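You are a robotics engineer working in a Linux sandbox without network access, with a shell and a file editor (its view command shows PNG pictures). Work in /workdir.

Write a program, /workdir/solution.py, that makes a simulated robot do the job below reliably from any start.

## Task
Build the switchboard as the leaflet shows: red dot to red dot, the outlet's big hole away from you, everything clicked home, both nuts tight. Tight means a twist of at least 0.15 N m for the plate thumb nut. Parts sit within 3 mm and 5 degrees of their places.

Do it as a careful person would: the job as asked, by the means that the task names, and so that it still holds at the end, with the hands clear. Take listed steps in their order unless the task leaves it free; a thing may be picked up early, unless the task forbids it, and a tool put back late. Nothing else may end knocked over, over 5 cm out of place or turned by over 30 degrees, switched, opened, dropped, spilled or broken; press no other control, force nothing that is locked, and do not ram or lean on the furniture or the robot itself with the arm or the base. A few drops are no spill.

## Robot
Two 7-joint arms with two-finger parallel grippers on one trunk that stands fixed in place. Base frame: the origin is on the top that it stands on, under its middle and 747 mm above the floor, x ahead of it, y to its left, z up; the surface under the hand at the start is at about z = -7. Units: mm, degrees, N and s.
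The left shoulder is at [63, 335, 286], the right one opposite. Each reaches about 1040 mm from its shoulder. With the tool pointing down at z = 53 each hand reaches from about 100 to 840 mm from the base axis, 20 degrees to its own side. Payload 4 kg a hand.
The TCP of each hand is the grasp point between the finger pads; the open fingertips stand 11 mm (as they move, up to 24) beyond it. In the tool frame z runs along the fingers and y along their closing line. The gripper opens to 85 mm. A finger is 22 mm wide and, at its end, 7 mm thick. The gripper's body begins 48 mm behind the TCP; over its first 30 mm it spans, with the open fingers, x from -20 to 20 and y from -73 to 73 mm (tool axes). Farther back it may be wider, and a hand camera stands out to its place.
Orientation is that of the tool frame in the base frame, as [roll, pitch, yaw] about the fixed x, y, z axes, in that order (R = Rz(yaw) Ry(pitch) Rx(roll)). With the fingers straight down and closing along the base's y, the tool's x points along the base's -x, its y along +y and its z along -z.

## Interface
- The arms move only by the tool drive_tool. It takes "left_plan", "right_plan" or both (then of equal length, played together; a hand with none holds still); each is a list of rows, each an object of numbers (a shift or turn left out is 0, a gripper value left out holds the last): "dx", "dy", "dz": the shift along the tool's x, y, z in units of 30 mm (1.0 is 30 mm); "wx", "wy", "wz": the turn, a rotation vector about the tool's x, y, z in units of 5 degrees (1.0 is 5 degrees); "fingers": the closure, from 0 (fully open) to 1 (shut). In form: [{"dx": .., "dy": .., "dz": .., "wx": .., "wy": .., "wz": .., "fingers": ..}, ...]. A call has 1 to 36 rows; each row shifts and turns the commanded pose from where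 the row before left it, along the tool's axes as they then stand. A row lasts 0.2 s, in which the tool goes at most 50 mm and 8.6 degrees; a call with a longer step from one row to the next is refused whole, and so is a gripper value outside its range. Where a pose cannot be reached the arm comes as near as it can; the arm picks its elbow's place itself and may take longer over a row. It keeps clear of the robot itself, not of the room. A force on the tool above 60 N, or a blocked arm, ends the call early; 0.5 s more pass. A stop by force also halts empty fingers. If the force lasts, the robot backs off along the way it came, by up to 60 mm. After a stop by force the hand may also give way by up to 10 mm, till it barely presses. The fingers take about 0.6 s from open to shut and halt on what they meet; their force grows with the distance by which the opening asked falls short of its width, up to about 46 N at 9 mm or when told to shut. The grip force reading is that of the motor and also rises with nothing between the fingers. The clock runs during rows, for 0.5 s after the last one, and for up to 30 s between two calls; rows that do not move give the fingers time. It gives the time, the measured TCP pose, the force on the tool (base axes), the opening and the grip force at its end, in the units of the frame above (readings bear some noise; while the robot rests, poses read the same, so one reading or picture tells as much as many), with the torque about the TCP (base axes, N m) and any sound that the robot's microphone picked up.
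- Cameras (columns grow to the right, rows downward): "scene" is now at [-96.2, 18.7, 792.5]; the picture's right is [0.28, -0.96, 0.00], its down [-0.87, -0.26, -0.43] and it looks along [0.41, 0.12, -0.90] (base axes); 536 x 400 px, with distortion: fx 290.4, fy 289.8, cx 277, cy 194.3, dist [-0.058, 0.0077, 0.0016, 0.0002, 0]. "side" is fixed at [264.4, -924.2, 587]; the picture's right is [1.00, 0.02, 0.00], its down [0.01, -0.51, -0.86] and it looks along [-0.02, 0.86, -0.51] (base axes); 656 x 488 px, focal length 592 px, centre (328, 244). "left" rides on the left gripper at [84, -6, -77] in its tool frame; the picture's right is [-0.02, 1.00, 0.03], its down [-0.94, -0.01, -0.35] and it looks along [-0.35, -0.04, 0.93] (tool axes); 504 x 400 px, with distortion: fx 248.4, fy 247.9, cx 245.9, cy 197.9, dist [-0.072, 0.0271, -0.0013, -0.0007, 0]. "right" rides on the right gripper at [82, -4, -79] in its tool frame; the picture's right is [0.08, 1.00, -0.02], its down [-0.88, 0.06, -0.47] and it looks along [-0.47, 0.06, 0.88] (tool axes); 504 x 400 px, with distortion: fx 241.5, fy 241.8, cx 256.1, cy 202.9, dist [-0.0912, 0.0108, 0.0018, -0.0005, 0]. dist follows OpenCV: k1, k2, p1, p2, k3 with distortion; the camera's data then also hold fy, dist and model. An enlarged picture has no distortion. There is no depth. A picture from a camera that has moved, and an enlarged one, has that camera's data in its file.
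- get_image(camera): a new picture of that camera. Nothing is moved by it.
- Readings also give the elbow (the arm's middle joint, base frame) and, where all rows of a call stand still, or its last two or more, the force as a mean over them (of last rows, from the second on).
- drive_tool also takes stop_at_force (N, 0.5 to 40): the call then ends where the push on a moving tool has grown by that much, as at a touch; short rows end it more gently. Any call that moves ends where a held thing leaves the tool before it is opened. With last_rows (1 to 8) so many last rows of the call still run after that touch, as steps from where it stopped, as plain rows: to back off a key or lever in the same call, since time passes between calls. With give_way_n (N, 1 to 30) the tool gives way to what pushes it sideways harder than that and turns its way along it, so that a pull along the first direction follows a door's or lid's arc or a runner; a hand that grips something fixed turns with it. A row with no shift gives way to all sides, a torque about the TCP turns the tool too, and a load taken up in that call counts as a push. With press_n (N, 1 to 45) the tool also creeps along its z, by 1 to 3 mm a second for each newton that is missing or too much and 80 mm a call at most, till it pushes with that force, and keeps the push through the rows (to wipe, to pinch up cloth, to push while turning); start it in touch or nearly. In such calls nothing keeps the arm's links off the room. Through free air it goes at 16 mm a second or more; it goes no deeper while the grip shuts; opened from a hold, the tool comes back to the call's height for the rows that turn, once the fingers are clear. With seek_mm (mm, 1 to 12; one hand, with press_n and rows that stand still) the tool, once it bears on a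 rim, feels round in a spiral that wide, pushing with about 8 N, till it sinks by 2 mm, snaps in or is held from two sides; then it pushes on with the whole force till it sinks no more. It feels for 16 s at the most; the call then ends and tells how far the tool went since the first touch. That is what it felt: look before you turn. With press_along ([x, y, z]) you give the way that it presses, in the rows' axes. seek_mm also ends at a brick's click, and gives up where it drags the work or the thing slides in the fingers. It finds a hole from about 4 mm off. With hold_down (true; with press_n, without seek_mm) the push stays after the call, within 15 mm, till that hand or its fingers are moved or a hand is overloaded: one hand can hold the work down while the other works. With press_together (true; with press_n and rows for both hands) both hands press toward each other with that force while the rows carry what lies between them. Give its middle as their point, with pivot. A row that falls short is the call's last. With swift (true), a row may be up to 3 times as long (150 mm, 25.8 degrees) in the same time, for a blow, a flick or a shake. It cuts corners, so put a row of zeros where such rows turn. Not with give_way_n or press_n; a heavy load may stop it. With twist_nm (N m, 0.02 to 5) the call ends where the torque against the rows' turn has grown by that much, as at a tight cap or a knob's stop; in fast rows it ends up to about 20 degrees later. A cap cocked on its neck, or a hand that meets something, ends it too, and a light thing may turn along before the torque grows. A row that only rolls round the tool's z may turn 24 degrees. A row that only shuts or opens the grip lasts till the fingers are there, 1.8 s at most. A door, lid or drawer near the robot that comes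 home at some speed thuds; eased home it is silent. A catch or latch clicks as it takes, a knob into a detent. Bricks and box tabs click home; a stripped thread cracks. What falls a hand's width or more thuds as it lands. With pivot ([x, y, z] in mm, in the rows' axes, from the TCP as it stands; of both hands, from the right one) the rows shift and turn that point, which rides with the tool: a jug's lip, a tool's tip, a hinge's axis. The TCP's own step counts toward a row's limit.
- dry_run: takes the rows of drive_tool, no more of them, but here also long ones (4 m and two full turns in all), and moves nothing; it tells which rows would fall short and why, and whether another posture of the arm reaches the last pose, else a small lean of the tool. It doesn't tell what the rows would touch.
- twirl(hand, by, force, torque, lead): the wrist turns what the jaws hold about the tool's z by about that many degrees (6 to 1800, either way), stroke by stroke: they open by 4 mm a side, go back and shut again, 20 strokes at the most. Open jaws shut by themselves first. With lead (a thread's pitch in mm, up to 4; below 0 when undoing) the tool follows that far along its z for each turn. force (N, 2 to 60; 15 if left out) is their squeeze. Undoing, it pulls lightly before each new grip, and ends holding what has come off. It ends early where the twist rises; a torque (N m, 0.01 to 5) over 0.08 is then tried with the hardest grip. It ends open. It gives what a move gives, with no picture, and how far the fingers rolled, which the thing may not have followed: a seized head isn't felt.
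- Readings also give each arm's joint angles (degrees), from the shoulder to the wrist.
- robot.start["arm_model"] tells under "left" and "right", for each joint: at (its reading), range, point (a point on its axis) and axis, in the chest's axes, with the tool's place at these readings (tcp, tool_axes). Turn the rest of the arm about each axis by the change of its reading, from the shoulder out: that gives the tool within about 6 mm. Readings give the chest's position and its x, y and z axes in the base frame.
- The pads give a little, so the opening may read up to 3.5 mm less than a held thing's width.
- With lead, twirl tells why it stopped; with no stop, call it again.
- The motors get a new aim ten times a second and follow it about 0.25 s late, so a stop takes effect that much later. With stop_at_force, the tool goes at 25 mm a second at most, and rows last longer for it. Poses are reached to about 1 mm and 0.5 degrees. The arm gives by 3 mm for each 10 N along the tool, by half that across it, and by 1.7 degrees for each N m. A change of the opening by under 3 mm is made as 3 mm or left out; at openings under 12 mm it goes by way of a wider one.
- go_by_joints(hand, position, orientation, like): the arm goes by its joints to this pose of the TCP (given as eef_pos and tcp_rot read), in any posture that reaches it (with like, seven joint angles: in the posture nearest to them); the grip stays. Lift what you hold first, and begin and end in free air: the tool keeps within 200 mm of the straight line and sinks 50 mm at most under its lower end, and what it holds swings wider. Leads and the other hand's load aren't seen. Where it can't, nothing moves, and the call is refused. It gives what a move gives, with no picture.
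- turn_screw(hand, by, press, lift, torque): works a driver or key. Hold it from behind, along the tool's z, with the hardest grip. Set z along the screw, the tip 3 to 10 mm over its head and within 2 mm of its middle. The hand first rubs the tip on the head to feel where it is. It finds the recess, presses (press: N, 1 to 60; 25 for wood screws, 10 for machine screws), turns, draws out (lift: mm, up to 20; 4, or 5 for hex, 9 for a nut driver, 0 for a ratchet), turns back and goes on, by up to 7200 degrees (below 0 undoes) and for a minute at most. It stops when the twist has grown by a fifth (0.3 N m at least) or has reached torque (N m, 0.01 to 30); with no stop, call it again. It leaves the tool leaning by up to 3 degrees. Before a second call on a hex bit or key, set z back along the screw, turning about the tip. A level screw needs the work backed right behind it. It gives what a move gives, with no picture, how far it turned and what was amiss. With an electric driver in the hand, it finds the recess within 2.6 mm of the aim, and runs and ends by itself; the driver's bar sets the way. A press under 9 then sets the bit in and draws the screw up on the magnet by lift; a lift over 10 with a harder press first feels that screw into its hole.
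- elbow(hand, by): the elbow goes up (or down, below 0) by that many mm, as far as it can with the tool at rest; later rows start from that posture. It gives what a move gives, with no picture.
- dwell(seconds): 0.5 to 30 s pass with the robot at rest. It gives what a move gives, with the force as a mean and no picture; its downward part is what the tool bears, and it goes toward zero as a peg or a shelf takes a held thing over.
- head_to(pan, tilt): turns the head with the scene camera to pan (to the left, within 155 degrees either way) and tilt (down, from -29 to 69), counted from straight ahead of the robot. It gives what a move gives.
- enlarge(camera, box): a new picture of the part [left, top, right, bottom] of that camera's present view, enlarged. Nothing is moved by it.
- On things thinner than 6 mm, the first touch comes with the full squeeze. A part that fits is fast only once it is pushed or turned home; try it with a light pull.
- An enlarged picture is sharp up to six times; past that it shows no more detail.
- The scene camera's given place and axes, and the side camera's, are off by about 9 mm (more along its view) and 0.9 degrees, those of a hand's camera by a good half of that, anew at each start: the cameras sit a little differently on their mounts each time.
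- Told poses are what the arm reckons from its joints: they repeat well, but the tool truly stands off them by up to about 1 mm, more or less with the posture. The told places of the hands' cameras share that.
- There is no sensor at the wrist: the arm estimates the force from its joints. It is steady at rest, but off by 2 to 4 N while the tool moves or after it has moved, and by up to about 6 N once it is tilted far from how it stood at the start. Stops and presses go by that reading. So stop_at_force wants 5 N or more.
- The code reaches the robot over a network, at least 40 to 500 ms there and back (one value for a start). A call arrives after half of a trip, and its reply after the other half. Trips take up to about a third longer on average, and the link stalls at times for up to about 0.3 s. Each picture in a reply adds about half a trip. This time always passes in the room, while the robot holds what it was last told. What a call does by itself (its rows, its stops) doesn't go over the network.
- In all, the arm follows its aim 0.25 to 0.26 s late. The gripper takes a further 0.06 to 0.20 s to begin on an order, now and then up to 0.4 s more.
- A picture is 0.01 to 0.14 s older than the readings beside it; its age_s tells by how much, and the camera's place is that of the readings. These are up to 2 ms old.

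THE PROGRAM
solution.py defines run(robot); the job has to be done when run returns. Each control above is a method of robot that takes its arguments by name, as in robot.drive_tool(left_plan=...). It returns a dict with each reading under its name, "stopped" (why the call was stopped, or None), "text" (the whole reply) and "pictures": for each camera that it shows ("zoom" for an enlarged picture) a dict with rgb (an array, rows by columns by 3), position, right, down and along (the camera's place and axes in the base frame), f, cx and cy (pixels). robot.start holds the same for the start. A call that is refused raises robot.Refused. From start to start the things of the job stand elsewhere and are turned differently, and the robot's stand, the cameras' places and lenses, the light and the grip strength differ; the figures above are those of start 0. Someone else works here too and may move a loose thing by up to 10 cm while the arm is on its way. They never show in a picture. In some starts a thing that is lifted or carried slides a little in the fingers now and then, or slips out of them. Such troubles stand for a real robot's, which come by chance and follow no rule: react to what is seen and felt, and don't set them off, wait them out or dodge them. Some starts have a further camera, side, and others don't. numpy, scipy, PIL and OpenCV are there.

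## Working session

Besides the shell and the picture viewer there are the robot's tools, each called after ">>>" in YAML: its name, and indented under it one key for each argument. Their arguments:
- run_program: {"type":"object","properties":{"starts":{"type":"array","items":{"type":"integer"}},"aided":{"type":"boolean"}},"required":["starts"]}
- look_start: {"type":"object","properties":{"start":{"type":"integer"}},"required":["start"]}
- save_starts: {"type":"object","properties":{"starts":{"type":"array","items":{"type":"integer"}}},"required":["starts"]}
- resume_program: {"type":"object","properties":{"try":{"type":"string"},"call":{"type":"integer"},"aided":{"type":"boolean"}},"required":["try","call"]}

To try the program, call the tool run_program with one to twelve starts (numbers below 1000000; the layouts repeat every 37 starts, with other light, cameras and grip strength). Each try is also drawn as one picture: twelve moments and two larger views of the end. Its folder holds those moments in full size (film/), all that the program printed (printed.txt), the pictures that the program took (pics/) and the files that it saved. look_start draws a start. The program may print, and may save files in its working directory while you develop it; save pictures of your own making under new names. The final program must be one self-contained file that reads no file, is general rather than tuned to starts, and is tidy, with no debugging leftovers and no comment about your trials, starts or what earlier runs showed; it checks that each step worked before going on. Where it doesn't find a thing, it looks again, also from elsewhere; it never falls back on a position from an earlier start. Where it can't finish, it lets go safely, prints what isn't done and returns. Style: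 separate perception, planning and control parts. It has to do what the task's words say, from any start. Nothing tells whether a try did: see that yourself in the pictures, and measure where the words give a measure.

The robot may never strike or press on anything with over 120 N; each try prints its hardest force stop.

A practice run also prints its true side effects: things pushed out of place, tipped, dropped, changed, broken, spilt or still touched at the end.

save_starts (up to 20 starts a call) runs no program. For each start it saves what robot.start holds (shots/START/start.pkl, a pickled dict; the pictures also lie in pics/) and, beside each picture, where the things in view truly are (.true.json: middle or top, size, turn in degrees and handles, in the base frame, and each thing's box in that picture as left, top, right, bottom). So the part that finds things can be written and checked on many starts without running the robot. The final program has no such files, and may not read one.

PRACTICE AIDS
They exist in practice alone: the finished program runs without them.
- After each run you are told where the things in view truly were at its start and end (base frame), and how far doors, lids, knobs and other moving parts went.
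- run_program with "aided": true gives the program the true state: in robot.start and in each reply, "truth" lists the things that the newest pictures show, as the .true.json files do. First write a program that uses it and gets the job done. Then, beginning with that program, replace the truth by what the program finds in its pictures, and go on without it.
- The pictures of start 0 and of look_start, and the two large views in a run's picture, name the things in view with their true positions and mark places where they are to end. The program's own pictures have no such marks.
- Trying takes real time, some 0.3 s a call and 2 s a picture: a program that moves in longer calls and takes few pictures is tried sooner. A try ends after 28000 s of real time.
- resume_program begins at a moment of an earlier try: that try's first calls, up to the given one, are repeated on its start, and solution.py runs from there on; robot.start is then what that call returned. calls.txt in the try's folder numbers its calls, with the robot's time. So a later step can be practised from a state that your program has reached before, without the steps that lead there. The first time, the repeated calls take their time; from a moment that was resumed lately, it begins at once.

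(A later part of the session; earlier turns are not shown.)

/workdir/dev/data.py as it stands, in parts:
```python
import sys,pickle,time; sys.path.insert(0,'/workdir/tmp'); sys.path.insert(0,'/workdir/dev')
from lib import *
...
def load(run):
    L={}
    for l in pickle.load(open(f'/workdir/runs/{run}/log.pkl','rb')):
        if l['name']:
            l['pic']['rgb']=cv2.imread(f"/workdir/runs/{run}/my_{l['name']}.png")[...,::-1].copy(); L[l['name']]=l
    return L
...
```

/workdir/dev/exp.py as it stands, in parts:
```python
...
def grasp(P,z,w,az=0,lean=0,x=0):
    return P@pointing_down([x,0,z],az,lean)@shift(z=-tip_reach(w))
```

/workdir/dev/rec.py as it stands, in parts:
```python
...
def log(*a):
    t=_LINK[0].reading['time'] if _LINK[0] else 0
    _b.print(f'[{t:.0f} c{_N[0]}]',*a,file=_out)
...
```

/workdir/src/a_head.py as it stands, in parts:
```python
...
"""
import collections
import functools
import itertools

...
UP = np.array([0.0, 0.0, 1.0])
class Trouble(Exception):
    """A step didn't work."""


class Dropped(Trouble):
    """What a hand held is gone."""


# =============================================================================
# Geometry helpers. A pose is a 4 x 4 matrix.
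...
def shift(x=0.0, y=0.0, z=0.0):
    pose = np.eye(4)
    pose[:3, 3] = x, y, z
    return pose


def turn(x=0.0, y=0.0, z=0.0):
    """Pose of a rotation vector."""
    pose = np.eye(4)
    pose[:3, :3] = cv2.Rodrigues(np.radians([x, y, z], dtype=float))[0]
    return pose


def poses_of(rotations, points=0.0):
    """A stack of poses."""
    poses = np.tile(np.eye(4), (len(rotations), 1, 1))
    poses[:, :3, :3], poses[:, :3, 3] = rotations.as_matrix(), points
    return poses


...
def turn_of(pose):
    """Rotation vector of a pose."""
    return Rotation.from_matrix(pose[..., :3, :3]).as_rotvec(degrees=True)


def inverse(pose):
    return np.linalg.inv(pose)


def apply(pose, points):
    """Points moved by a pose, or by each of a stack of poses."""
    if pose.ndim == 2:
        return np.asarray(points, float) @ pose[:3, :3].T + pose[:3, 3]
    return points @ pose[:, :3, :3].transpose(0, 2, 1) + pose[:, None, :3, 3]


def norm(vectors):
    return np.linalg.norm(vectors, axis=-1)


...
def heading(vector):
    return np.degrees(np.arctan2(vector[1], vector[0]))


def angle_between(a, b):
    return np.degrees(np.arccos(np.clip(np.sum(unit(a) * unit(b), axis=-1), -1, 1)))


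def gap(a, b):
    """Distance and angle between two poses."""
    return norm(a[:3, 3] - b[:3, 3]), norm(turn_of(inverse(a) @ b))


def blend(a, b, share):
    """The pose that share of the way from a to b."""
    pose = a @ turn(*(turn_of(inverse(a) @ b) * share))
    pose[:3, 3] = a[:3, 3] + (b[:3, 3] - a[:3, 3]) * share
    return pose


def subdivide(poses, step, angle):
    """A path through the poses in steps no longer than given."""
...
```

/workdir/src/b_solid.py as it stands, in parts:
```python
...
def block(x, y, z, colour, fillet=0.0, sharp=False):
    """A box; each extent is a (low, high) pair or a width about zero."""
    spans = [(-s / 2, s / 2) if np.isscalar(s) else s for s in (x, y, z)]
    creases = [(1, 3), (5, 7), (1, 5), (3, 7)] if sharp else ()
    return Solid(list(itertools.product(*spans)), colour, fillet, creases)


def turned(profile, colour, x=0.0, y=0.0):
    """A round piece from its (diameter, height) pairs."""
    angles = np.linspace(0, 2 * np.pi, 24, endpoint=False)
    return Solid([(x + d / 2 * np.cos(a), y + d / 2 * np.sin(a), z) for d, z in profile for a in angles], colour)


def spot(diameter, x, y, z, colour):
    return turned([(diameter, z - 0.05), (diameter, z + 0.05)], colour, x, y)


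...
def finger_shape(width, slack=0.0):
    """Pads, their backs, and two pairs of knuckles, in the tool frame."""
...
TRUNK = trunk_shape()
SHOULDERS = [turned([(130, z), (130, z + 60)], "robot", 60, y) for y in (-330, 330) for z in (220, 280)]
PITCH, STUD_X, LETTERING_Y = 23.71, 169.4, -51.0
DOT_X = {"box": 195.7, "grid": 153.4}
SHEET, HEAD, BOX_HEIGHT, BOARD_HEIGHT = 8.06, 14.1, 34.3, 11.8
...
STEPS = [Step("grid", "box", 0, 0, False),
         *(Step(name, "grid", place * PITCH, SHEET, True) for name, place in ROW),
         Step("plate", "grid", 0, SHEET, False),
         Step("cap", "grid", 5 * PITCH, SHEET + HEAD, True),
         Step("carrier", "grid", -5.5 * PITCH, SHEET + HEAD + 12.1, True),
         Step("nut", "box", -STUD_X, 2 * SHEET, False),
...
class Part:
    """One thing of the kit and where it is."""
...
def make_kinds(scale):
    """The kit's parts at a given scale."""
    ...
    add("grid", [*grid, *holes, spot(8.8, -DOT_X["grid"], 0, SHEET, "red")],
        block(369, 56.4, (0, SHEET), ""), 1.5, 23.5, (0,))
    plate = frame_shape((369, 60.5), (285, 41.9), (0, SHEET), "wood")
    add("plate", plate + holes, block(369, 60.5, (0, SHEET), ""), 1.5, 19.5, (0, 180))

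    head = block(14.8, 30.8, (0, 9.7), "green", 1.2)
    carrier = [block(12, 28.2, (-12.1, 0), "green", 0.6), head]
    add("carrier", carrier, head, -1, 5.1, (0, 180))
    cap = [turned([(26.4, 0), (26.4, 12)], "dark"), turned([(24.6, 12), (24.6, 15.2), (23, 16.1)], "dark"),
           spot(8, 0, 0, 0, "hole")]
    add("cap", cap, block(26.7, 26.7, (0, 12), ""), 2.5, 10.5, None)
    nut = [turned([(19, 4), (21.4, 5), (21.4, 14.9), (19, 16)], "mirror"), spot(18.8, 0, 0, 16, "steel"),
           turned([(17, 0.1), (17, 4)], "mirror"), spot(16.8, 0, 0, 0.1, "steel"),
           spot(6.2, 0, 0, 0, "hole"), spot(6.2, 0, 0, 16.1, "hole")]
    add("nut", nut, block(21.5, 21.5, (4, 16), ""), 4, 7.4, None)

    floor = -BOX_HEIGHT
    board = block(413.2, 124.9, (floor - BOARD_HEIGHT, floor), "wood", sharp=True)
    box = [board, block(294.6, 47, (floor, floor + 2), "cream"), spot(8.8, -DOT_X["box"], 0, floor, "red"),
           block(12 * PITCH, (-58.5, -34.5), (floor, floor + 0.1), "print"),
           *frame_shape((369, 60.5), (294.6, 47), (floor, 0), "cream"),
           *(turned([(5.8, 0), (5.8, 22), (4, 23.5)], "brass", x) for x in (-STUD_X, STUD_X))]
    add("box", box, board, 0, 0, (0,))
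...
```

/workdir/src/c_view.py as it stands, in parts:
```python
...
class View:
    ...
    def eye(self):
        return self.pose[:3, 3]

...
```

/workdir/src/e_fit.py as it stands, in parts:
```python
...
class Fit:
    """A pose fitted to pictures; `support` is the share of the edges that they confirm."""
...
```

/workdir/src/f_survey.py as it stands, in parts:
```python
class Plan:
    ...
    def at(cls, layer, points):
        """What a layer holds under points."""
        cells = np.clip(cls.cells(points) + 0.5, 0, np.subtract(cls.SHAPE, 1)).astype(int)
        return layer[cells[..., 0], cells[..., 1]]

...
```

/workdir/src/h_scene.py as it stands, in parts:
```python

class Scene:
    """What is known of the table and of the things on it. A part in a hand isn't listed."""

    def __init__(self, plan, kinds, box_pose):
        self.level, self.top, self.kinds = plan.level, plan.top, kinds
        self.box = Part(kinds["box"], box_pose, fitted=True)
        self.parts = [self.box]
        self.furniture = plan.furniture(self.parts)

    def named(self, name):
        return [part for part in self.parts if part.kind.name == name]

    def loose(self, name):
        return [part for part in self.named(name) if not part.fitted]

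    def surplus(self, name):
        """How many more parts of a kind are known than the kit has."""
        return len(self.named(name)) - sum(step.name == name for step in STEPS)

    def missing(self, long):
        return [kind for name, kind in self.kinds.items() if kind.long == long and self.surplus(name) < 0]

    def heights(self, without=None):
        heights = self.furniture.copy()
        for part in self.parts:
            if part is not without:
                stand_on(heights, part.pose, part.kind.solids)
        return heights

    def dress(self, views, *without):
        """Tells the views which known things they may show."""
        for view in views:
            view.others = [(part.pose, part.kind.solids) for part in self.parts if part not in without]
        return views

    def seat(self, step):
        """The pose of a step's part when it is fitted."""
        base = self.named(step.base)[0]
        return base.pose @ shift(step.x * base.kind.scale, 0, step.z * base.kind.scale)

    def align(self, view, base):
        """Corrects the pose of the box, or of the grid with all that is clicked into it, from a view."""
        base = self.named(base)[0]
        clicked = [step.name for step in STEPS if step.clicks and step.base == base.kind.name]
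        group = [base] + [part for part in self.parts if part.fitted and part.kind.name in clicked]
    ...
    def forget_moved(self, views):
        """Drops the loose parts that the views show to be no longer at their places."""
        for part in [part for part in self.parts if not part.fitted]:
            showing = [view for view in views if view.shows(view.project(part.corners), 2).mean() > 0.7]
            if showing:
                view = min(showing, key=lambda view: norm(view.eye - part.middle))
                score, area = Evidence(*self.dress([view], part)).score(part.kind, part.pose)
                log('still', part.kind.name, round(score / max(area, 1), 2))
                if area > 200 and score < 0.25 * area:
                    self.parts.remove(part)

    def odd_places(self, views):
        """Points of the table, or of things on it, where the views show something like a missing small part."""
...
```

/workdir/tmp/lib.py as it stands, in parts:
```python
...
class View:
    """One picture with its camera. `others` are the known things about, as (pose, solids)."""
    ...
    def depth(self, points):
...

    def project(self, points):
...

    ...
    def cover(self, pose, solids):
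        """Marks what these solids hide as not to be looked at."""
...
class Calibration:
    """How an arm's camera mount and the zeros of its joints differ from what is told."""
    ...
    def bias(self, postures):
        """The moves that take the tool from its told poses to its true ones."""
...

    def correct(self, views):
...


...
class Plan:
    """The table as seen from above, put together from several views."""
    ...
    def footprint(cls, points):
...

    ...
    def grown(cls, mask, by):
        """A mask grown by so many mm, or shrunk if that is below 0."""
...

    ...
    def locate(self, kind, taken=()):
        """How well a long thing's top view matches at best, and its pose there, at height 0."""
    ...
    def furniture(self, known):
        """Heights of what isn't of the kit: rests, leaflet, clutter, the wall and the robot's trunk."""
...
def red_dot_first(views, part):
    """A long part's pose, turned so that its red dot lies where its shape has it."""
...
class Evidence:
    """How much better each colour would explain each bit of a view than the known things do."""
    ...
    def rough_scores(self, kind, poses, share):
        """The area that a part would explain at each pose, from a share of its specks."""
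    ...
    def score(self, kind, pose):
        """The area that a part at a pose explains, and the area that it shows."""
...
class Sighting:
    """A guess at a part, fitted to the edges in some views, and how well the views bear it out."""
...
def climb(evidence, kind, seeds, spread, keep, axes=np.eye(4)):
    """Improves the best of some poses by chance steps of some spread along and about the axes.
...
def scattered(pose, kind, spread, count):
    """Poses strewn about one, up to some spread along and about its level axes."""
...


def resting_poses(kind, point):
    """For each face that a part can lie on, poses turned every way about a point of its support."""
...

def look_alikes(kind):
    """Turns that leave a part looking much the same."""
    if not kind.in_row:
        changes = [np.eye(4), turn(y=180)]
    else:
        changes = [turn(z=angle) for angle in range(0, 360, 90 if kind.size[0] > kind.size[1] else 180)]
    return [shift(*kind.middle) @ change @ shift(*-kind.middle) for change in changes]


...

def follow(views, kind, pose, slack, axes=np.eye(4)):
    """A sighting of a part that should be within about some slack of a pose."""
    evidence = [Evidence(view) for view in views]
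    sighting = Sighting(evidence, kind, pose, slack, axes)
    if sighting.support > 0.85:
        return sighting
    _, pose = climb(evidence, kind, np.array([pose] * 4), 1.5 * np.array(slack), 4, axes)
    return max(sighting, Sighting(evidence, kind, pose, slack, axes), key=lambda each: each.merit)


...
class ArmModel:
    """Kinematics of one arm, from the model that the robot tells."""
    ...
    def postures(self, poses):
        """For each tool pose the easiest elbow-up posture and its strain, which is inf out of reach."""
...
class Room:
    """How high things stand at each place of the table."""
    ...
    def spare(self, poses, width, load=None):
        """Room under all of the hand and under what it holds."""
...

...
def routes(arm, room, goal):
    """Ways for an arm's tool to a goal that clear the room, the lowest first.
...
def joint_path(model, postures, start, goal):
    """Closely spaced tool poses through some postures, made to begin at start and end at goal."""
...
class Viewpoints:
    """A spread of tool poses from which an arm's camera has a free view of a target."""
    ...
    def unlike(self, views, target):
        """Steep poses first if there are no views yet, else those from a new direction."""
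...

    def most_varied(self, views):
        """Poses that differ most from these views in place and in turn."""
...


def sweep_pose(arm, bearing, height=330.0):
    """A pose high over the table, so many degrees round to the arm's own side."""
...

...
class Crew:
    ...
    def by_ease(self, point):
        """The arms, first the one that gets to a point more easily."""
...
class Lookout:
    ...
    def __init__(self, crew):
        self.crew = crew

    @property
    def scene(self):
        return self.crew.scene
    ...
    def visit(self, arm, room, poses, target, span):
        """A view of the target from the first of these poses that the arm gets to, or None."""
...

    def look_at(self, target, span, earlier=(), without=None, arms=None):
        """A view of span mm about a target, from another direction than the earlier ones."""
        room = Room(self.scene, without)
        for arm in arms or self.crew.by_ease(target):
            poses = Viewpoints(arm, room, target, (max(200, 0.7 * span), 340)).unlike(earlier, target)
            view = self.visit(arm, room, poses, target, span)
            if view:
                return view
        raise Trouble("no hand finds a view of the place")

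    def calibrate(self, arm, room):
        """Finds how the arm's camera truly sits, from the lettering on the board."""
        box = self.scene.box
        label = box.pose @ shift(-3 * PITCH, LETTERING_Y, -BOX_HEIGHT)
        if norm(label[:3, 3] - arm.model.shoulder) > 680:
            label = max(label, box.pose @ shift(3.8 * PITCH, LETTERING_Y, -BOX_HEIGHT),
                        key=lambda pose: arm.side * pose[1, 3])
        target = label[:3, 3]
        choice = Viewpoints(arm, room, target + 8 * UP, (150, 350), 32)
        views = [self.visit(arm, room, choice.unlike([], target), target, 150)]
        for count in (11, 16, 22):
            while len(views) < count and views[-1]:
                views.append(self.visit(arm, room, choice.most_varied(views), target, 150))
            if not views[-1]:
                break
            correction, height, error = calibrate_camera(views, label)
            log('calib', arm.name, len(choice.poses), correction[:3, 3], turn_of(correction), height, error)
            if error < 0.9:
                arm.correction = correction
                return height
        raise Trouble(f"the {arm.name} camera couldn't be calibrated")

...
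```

```bash
cd /workdir && python - <<'E'
import re
def sub(path,a,b,n=1):
    s=open(path).read();assert s.count(a)>=1,(path,a);open(path,'w').write(s.replace(a,b))
sub('src/a_head.py','''class Dropped(Trouble):
    """What a hand held is gone."""


''','')
sub('src/b_solid.py','''[turned([(19, 4), (21.4, 5), (21.4, 14.9), (19, 16)], "mirror"), spot(18.8, 0, 0, 16, "steel"),''','''[turned([(21, 4), (22.6, 5), (22.6, 14.9), (20.2, 16)], "mirror"), spot(20.3, 0, 0, 16.1, "steel"),''')
sub('src/b_solid.py','''spot(6.2, 0, 0, 0, "hole"), spot(6.2, 0, 0, 16.1, "hole")]''','''spot(6.55, 0, 0, 0, "hole"), spot(6.55, 0, 0, 16.2, "hole")]''')
sub('src/b_solid.py','block(21.5, 21.5, (4, 16), "")','block(22.2, 22.2, (4, 16), "")')
sub('src/b_solid.py','[(26.4, 0), (26.4, 12)]','[(26.8, 0), (26.8, 11.8)]')
sub('src/b_solid.py','[(24.6, 12), (24.6, 15.2), (23, 16.1)]','[(24.7, 11.8), (24.7, 15.4), (23.2, 16.3)]')
E
cat > dev/sub.py <<'E'
def sub(path,a,b):
    path='/workdir/src/'+path+'.py' if '/' not in path else path
    s=open(path).read();assert s.count(a)==1,(path,s.count(a),a);open(path,'w').write(s.replace(a,b))
def between(path,a,b,new):
    """replace from marker a up to (not including) marker b (None: the end)"""
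    path='/workdir/src/'+path+'.py' if '/' not in path else path
    s=open(path).read();assert s.count(a)==1,(path,s.count(a),a);i=s.index(a);j=len(s) if b is None else s.index(b,i+len(a))
    open(path,'w').write(s[:i]+new+s[j:])
E
cat > src/p_arm.py <<'E'


# =============================================================================
# Control
# =============================================================================

class Link:
    """The robot, its latest readings, and a count of the snaps that it has heard."""

    def __init__(self, robot):
        self.robot, self.reading, self.snaps = robot, dict(robot.start), 0

    def call(self, control, **arguments):
        try:
            reply = getattr(self.robot, control)(**arguments)
        except self.robot.Refused as refusal:
            raise Trouble(f"{control} was refused: {refusal}") from None
        self.reading.update(reply)
        self.snaps += any(sound in str(reply.get("heard")) for sound in ("snap", "click"))
        return reply


def rows_between(poses):
    """The rows of drive_tool that lead through these poses."""
    rows = []
    for before, after in zip(poses, poses[1:]):
        step = inverse(before) @ after
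        values = np.append(step[:3, 3] / 30, turn_of(step) / 5)
        rows.append(dict(zip(("dx", "dy", "dz", "wx", "wy", "wz"), values.tolist())))
    return rows


class Arm:
    """One arm with its gripper and camera. `aim` is the pose that it was last told, `load` its grasp."""

    MOST_ROWS = 36

    def __init__(self, link, name):
        self.link, self.name = link, name
        self.side = 1 if name == "left" else -1
        self.model = ArmModel(link.reading["arm_model"][name], shift(*link.reading["chest position"]))
        self.calibration = Calibration(self.model)
        self.lens = View(link.call("get_image", camera=name)["pictures"][name])
        self.lens.pose = inverse(self.pose) @ self.lens.told
        self.palette = None
        self.aim = self.pose
        self.load = None

    def read(self, what):
        return np.array(self.link.reading[f"{self.name}_{what}"], float)

    @property
    def pose(self):
        told = shift(*self.read("eef_pos"))
        told[:3, :3] = Rotation.from_euler("xyz", self.read("tcp_rot"), degrees=True).as_matrix()
        return self.calibration.bias(self.joints[None])[0] @ told

    @property
    def joints(self):
        return self.read("joint angles")

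    @property
    def width(self):
        return float(self.read("width"))

    @property
    def held(self):
        """The part in the hand, where it is now."""
        return Part(self.load.kind, self.pose @ self.load.within)

    def photograph(self, point=None, span=None):
        """An undistorted view: all that the camera sees, or span mm about a point."""
        size = self.lens.size
        middle = half = size / 2
        if point is not None:
            local = apply(self.lens.pose @ inverse(self.pose @ self.lens.pose @ self.calibration.mount), point)
            half = half * np.clip(span * self.lens.focal[0] / self.lens.depth(local) / size[1], 1 / 6, 1)
            middle = np.clip(self.lens.project(local), half, size - half)
        box = np.rint([*(middle - half), *(middle + half)]).astype(int).tolist()
        picture = self.link.call("enlarge", camera=self.name, box=box)["pictures"]["zoom"]
        view = View(picture, self.joints, self.palette)
        self.calibration.correct([view])
        view.cover(self.pose, finger_shape(round(self.width), 1.0 if self.load else 3.0))
        if self.palette:
            view.cover(np.eye(4), TRUNK + SHOULDERS)
        return view

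    def drive(self, rows, **options):
        """Plays rows, and tells why they were stopped, if they were."""
        stopped = self.link.call("drive_tool", **{f"{self.name}_plan": rows}, **options)["stopped"]
        if stopped:
            self.aim = self.pose
        if self.load and not self.load.agrees_with(self.width):
            self.aim = self.pose
            raise Trouble(f"the {self.load.kind.name} slipped in the {self.name} hand")
        return stopped

    def can_follow(self, poses):
        stride = len(poses) // (self.MOST_ROWS - 8) + 1
        rows = rows_between([self.aim, *poses[:-7:stride], *poses[-7:]])
        try:
            reply = self.link.call("dry_run", **{f"{self.name}_plan": rows})
        except Trouble:
            return False
        return f"{self.name} hand would fall short" not in reply

    def move(self, *poses, step=45.0):
        """Goes through the poses in free air, at most step mm in a row."""
        path = subdivide([self.aim, *poses], step, 8.3)
        rows = rows_between(path + path[-1:])
        for first in range(0, len(rows), self.MOST_ROWS):
            stopped = self.drive(rows[first:first + self.MOST_ROWS])
            if stopped:
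                raise Trouble(f"the {self.name} arm stopped: {stopped}")
        self.arrive(path[-1])

    def arrive(self, goal):
        distance, angle = gap(self.pose, goal)
        self.aim = goal if distance < 4 and angle < 1.2 else self.pose
        if distance > 12 or angle > 4:
            raise Trouble(f"the {self.name} hand ended {distance:.0f} mm and {angle:.0f} degrees short")

    def trim(self, goal, distance=0.3, angle=0.3):
        """Goes to a pose nearby, and makes up for what it misses it by."""
        self.move(goal, step=10)
        for _ in range(3):
            if np.any(np.greater(gap(self.pose, goal), (distance, angle))):
                self.aim = self.pose
                self.move(goal)

    def travel(self, goal, room, then=()):
        """Goes to a pose, clear of the room, if it can go on from there through the poses `then`."""
        for way in routes(self, room, goal):
            if self.can_follow([*way, *then]):
                self.move(*way)
                self.unwind(room)
                return True
        return False

    def unwind(self, room):
        """Takes out the twist that the upper arm gathers on its ways, if there is room to."""
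        (posture,), (strain,) = self.model.postures(self.aim[None])
        if strain < np.inf and not self.load and abs(posture[2] - self.joints[2]) > 30:
            sway = joint_path(self.model, [self.joints, posture], self.aim, self.aim)
            if room.spare(sway, self.width).min() > 15 and norm(sway[:, :3, 3] - self.aim[:3, 3]).max() < 60:
                with contextlib.suppress(Trouble):
                    self.take_posture(self.aim)

    def feel(self, goal, step=1.5, force=6.0):
        """Goes toward a pose till it meets something, and tells whether it did."""
        start = self.aim
        path = subdivide([start, goal], max(step, gap(start, goal)[0] / (self.MOST_ROWS - 2)), 2.0)
        if not self.drive(rows_between(path + path[-1:]), stop_at_force=force):
            self.arrive(goal)
            return False
        way = goal[:3, 3] - start[:3, 3]
        self.aim = blend(start, goal, way @ (self.pose[:3, 3] - start[:3, 3]) / (way @ way))
        return True

    def press(self, force, rows=6, **options):
        """Presses straight down."""
        self.drive([{"dx": 0.0}] * rows, press_n=force, press_along=(-UP @ self.aim[:3, :3]).tolist(), **options)
        self.aim = self.pose

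    def rise(self, height, step=15.0):
        self.move(shift(z=height) @ self.aim, step=step)

    def set_fingers(self, width):
        self.drive([{"fingers": float(np.clip(1 - width / 85, 0, 1))}, {"dx": 0.0}])

    def twirl(self, **arguments):
        """Screws on what lies between the fingers, and tells why that ended early, if it did."""
        stopped = self.link.call("twirl", hand=self.name, **arguments)["stopped"]
        self.aim = self.pose
        return stopped

    def swing(self, start, end):
        """Goes round the column from one bearing to another, high over the table."""
        bearings = np.linspace(start, end, int(abs(end - start) / 6.5) + 2)
        self.move(*(sweep_pose(self, bearing) for bearing in bearings[1:]))

    def take_posture(self, pose):
        """Goes by the joints to the easiest posture at a pose."""
        angles = Rotation.from_matrix(pose[:3, :3]).as_euler("xyz", degrees=True)
        self.link.call("go_by_joints", hand=self.name, position=pose[:3, 3].tolist(),
                       orientation=angles.tolist(), like=self.model.postures(pose[None])[0][0].tolist())
        self.arrive(pose)
E
python - <<'E'
import sys;sys.path.insert(0,'/workdir/dev')
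from sub import *
sub('a_head','import collections\n','import collections\nimport contextlib\n')
between('g_recognise','def follow(',None,'''def follow(views, part, slack, axes=np.eye(4)):
    """A sighting of a part that should be within about some slack of its pose."""
    evidence = [Evidence(view) for view in views]
    sighting = Sighting(evidence, part.kind, part.pose, np.divide(slack, 5), axes)
    if sighting.support < 0.85:
        _, pose = climb(evidence, part.kind, np.array([part.pose] * 4), np.array(slack), 4, axes)
        if part.kind.turns is None:
            pose = pose @ turn(z=-turn_of(inverse(part.pose) @ pose)[2])
        others = [Sighting(evidence, part.kind, start, slack, axes) for start in (part.pose, pose)]
        sighting = max(sighting, *others, key=lambda each: each.merit * (1.05 if each is sighting else 1))
    return sighting


def mistaken(view, part, kinds):
    """Whether a view shows a module of another kind than thought, or one that is the other way round."""
    evidence = Evidence(view)
    best = max(evidence.score(*guess)[0] for guess in look_alikes(part, kinds))
    return part.kind.in_row and best > evidence.score(part.kind, part.pose)[0] + 70


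def find_long_part(views, part):
    """The likeliest pose of the grid or the plate, which has been moved or has fallen from where it was."""
    evidence = [Evidence(view) for view in views]
    seeds = np.vstack([scattered(part.pose, part.kind, (110, 110, 6, 8, 0, 25), 4000),
                       scattered(shift(z=-25) @ part.pose, part.kind, (25, 35, 35, 30, 10, 10), 4000)])
    return climb(evidence, part.kind, seeds, (10, 4, 4, 8, 2, 2), 40, part.pose)[1]


def measure_long_part(views, part):
    """A sighting of the grid or the plate from close views of its ends."""
    evidence = [Evidence(view) for view in views]
    seeds = scattered(part.pose, part.kind, (6, 5, 7, 14, 1, 1.5), 800)
    _, pose = climb(evidence, part.kind, seeds, (2, 2, 2, 4, 0.7, 0.7), 8, part.pose)
    if part.kind.name in DOT_X:
        pose = red_dot_first(views, Part(part.kind, pose))
    return max((Sighting(evidence, part.kind, shift(z=z) @ pose, (3, 3, 3, 5, 1, 1), pose) for z in (0, -2.5, 2.5)),
               key=lambda each: each.merit)
''')
between('g_recognise','def look_alikes(','def follow(','''def look_alikes(part, kinds):
    """The kinds and poses that look much like a part."""
    kind = part.kind
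    if not kind.in_row:
        changes = [np.eye(4), turn(y=180)]
    else:
        changes = [turn(z=angle) for angle in range(0, 360, 90 if kind.size[0] > kind.size[1] else 180)]
    return itertools.product([other for other in kinds if np.array_equal(other.grip_size, kind.grip_size)],
                             [part.pose @ shift(*kind.middle) @ change @ shift(*-kind.middle) for change in changes])


def recognise(views, kinds, point, anyhow=False):
    """The likeliest small part that lies flat on a point, or else leans there anyhow."""
    def sighting(kind, pose):
        tilt = 5 if anyhow or kind.turns else 0.1
        return Sighting(evidence, kind, pose, (3, 3, 1, tilt, tilt, 6))

    evidence = [Evidence(view) for view in views]
    starts = sorted(((kind, seeds) for kind in kinds for seeds in resting_poses(kind, point)),
                    key=lambda start: -sum(each.rough_scores(*start, 0.2) for each in evidence).max())
    guesses = [(*climb(evidence, kind, seeds, (3.5, 3.5, 0.5, 0, 0, 10), 4), kind) for kind, seeds in starts[:16]]
    if anyhow:
        places = point + np.random.default_rng(0).uniform((-9, -9, -8), (9, 9, 30), (3000, 3))
        for kind in kinds:
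            seeds = poses_of(Rotation.random(3000, 0), places) @ shift(*-kind.middle)
            guesses.append((*climb(evidence, kind, seeds, (3, 3, 3, 12, 12, 12), 50), kind))
    guesses.sort(key=lambda guess: -guess[0])
    best = max((sighting(kind, pose) for _, pose, kind in guesses[:6]), key=lambda each: each.merit)
    if not best.kind.in_row:
        return max((sighting(*guess) for guess in look_alikes(best, kinds)),
                   key=lambda each: each.edges * (1 + 0.03 * each.pose[2, 2]))
    return sighting(*max(look_alikes(best, kinds), key=lambda guess: sum(each.score(*guess)[0] for each in evidence)))


''')
between('h_scene','class Scene:','    def heights(','''class Scene:
    """What is known of the table and of the things on it.

    `parts` lists neither what a hand holds nor what is `lost`. `free` is where parts may be laid down.
    """

    def __init__(self, plan, kinds, box_pose):
        self.level, self.top, self.kinds = plan.level, plan.top, kinds
        self.small_kinds = [kind for kind in kinds.values() if not kind.long]
        self.box = Part(kinds["box"], box_pose, fitted=True)
        self.parts, self.lost = [self.box], []
        self.furnish(plan)

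    def furnish(self, plan):
        self.furniture = plan.furniture(self.parts)
        self.free = Plan.grown(self.top, -40)
        for part in self.parts:
            self.free &= ~Plan.footprint(part.corners)

    def named(self, name):
        return [part for part in self.parts if part.kind.name == name]

    def loose(self, name):
        return [part for part in self.named(name) if not part.fitted]

    def surplus(self, name):
        """How many more parts of a kind are known than the kit has."""
        return len(self.named(name)) - sum(step.name == name for step in STEPS)

    def missing(self, long):
        return [kind for name, kind in self.kinds.items() if kind.long == long and self.surplus(name) < 0]

    def lose(self, part):
        self.parts = [other for other in self.parts if other is not part]
        self.lost.append(part)

''')
sub('h_scene','''                if area > 200 and score < 0.25 * area:
                    self.parts.remove(part)''','''                if area > 200 and score < 0.25 * area:
                    self.lose(part)''')
between('q_look','    def calibrate(self',None,'''    def look_round(self, target, span, count, earlier=()):
        """So many views of a target from different directions, with the earlier ones."""
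        views = list(earlier)
        while len(views) < count:
            views.append(self.look_at(target, span, views))
        return views

    def look_at_ends(self, pose, x, z, span):
        """Two views of each end of a long thing."""
        ends = apply(pose, [(-x, 0, z), (x, 0, z)])
        side = self.crew.working.side if self.crew.working else 1
        return [view for end in sorted(ends, key=lambda end: -side * end[1]) for view in self.look_round(end, span, 2)]

    def survey(self):
        """Finds the table, the box and the kit, and calibrates the cameras on the way."""
        sweeps = [self.sweep(arm) for arm in self.crew.arms]
        views = sum(sweeps, [])
        self.crew.scene = rough_scene(Plan(views, -5.0))
        label_heights = [self.calibrate(arm) for arm in self.crew.arms]
        for arm, sweep in zip(self.crew.arms, sweeps):
            arm.calibration.correct(sweep)
        plan = Plan(views, np.mean(label_heights) - BOARD_HEIGHT)
        self.crew.scene = rough_scene(plan)
        fit = self.measure_box()
        plan.level = fit.pose[2, 3] - (BOX_HEIGHT + BOARD_HEIGHT) * fit.scale
        self.crew.scene = Scene(plan, make_kinds(fit.scale), fit.pose)
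        self.find_long_parts(plan)
        self.scene.furnish(plan)
        self.find_small_parts(views)
        if self.scene.missing(long=False) or self.scene.missing(long=True):
            self.search_table()

    def calibrate(self, arm):
        """Finds how the arm and its camera truly sit from the lettering on the board, and gives its height."""
        box, room = self.scene.box, Room(self.scene)
        label = box.pose @ shift(-3 * PITCH, LETTERING_Y, -BOX_HEIGHT)
        if norm(label[:3, 3] - arm.model.shoulder) > 680:
            label = max(label, box.pose @ shift(3.8 * PITCH, LETTERING_Y, -BOX_HEIGHT),
                        key=lambda pose: arm.side * pose[1, 3])
        target = label[:3, 3]
        choice = Viewpoints(arm, room, target + 3 * UP, (150, 350), 32)
        views = [self.visit(arm, room, choice.unlike([], target), target, 150)]
        for count in (12, 17, 24):
            while len(views) < count and views[-1]:
                views.append(self.visit(arm, room, choice.most_varied(views), target, 150))
            if not views[-1]:
                break
            calibration, height, error = calibrate(arm.model, views, label)
            log('calib', arm.name, len(choice.poses), calibration.mount[:3, 3], turn_of(calibration.mount), (calibration.zeros * 100).astype(int), round(height, 2), round(error, 2))
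            if error < 0.6:
                arm.calibration = calibration
                return height
        raise Trouble(f"the {arm.name} camera couldn't be calibrated")

    def measure_box(self):
        """The box's pose and the kit's scale."""
        pose, views = self.scene.box.pose, []
        for x in (165, 150, 180):
            views += self.look_at_ends(pose, x, 26, 170)
            fit = Fit(views, make_kinds(1.0)["box"].solids, pose, (20, 10, 3, 0, 0, 3),
                      (16, 10, 6, 3, 1.5, 0.8), pose, 0.08)
            log('box', fit.pose[:3, 3], round(heading(fit.pose[:3, 0]), 2), round(fit.scale, 4), round(fit.support, 2))
            if fit.support > 0.7:
                return fit
        raise Trouble("the box wasn't found")

    def find_long_parts(self, plan):
        for kind in self.scene.missing(long=True):
            _, pose = plan.locate(kind, self.scene.parts)
            self.inspect_long(Part(kind, shift(z=self.scene.level + 6) @ pose))

    def find_small_parts(self, views):
        """Inspects what the views show of missing small parts, the clearest places first, from side to side."""
        places = self.scene.odd_places(views) if self.scene.missing(long=False) else []
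        while places and self.scene.missing(long=False):
            wanted = -sum(self.scene.surplus(kind.name) for kind in self.scene.missing(long=False))
            side = self.crew.working.side if self.crew.working else 1
            for place in sorted(places[:wanted], key=lambda place: -side * place[1]):
                self.inspect_small(place)
            del places[:wanted]

    def inspect_long(self, guess):
        with contextlib.suppress(NoView):
            views = self.scene.dress(self.look_at_ends(guess.pose, 140 * guess.kind.scale, 12, 130))
            self.scene.note(measure_long_part(views, guess))

    def inspect_small(self, place):
        with contextlib.suppress(NoView):
            views = self.scene.dress(self.look_round(place + 12 * UP, 85, 2))
            sighting = recognise(views, self.scene.small_kinds, place)
            if not sighting.sure and sighting.match > 0.15:
                views = self.scene.dress(self.look_round(place + 12 * UP, 100, 3, views))
                sighting = recognise(views, self.scene.small_kinds, place, anyhow=True)
            self.scene.note(sighting)

    def search_near(self, part):
        """Looks for a lost part about the place where it last was."""
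        target = part.middle
        target[2] = Plan.at(self.scene.heights(), target) + 15
        views = self.look_round(target, 420, 3)
        self.scene.forget_moved(views)
        if part.kind.long:
            self.inspect_long(Part(part.kind, find_long_part(self.scene.dress(views), part)))
        self.find_small_parts(views)

    def search_table(self):
        """Looks over the whole table again, from other places than before."""
        offset = next(self.offsets)
        views = [view for arm in self.crew.arms for view in self.sweep(arm, offset)]
        self.scene.forget_moved(views)
        self.scene.parts = [part for part in self.scene.parts if part.fitted or self.scene.surplus(part.kind.name) <= 0]
        if self.scene.missing(long=True):
            self.find_long_parts(Plan(views, self.scene.level))
        self.find_small_parts(views)

    def find(self, name):
        """The loose parts of a kind. What is lost is first looked for nearby, then everywhere."""
        while self.scene.lost:
            part = self.scene.lost.pop()
            if self.scene.surplus(part.kind.name) < 0:
                self.search_near(part)
        if not self.scene.loose(name):
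            self.search_table()
        if not self.scene.loose(name):
            raise Trouble(f"the {name} is nowhere to be seen")
        return self.scene.loose(name)

    def measure(self, part):
        """A sighting of a part from close by, about where it is thought to be."""
        if part.kind.long:
            views = self.look_at_ends(part.pose, 150 * part.kind.scale, 26, 130)
        else:
            views = self.look_round(part.middle + 15 * UP, 85, 2)
        slack = (2, 2, 3, 4, 1, 0.5) if part.kind.long else (2, 2, 3, 4, 4, 3)
        return follow(self.scene.dress(views, part), part, slack, part.pose)
''')
sub('q_look','''        self.crew = crew

    @property''','''        self.crew = crew
        self.offsets = itertools.cycle((11, 5, -5))

    @property''')
sub('q_look','''earlier=(), without=None, arms=None):''','''earlier):''')
sub('q_look','''        room = Room(self.scene, without)
        for arm in arms or self.crew.by_ease(target):''','''        room = Room(self.scene)
        for arm in self.crew.by_ease(target):''')
sub('q_look','raise Trouble("no hand finds a view of the place")','raise NoView("no hand finds a view of the place")')
sub('a_head','''    """A step didn't work."""
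''','''    """A step didn't work."""


class NoView(Trouble):
    """No camera can be brought to see a place."""
''')
sub('h_scene','''    def lose(self''','''    def note(self, sighting):
        log('note', sighting.kind.name, apply(sighting.pose, sighting.kind.middle), round(angle_between(sighting.pose[:3, 2], UP)), f'm {sighting.match:.2f} s {sighting.support:.2f}', check(sighting))
        if sighting.likely:
            self.parts.append(Part(sighting.kind, sighting.pose))

    def lose(self''')
open('/workdir/src/h_scene.py','a').write('''

def rough_scene(plan):
    """A scene with the box alone, taken a little larger than usual, where a plan shows it."""
    kinds = make_kinds(1.04)
    _, pose = plan.locate(kinds["box"])
    return Scene(plan, kinds, shift(z=plan.level + BOARD_HEIGHT + BOX_HEIGHT) @ pose)
''')
E
```

```text
(no output)
```

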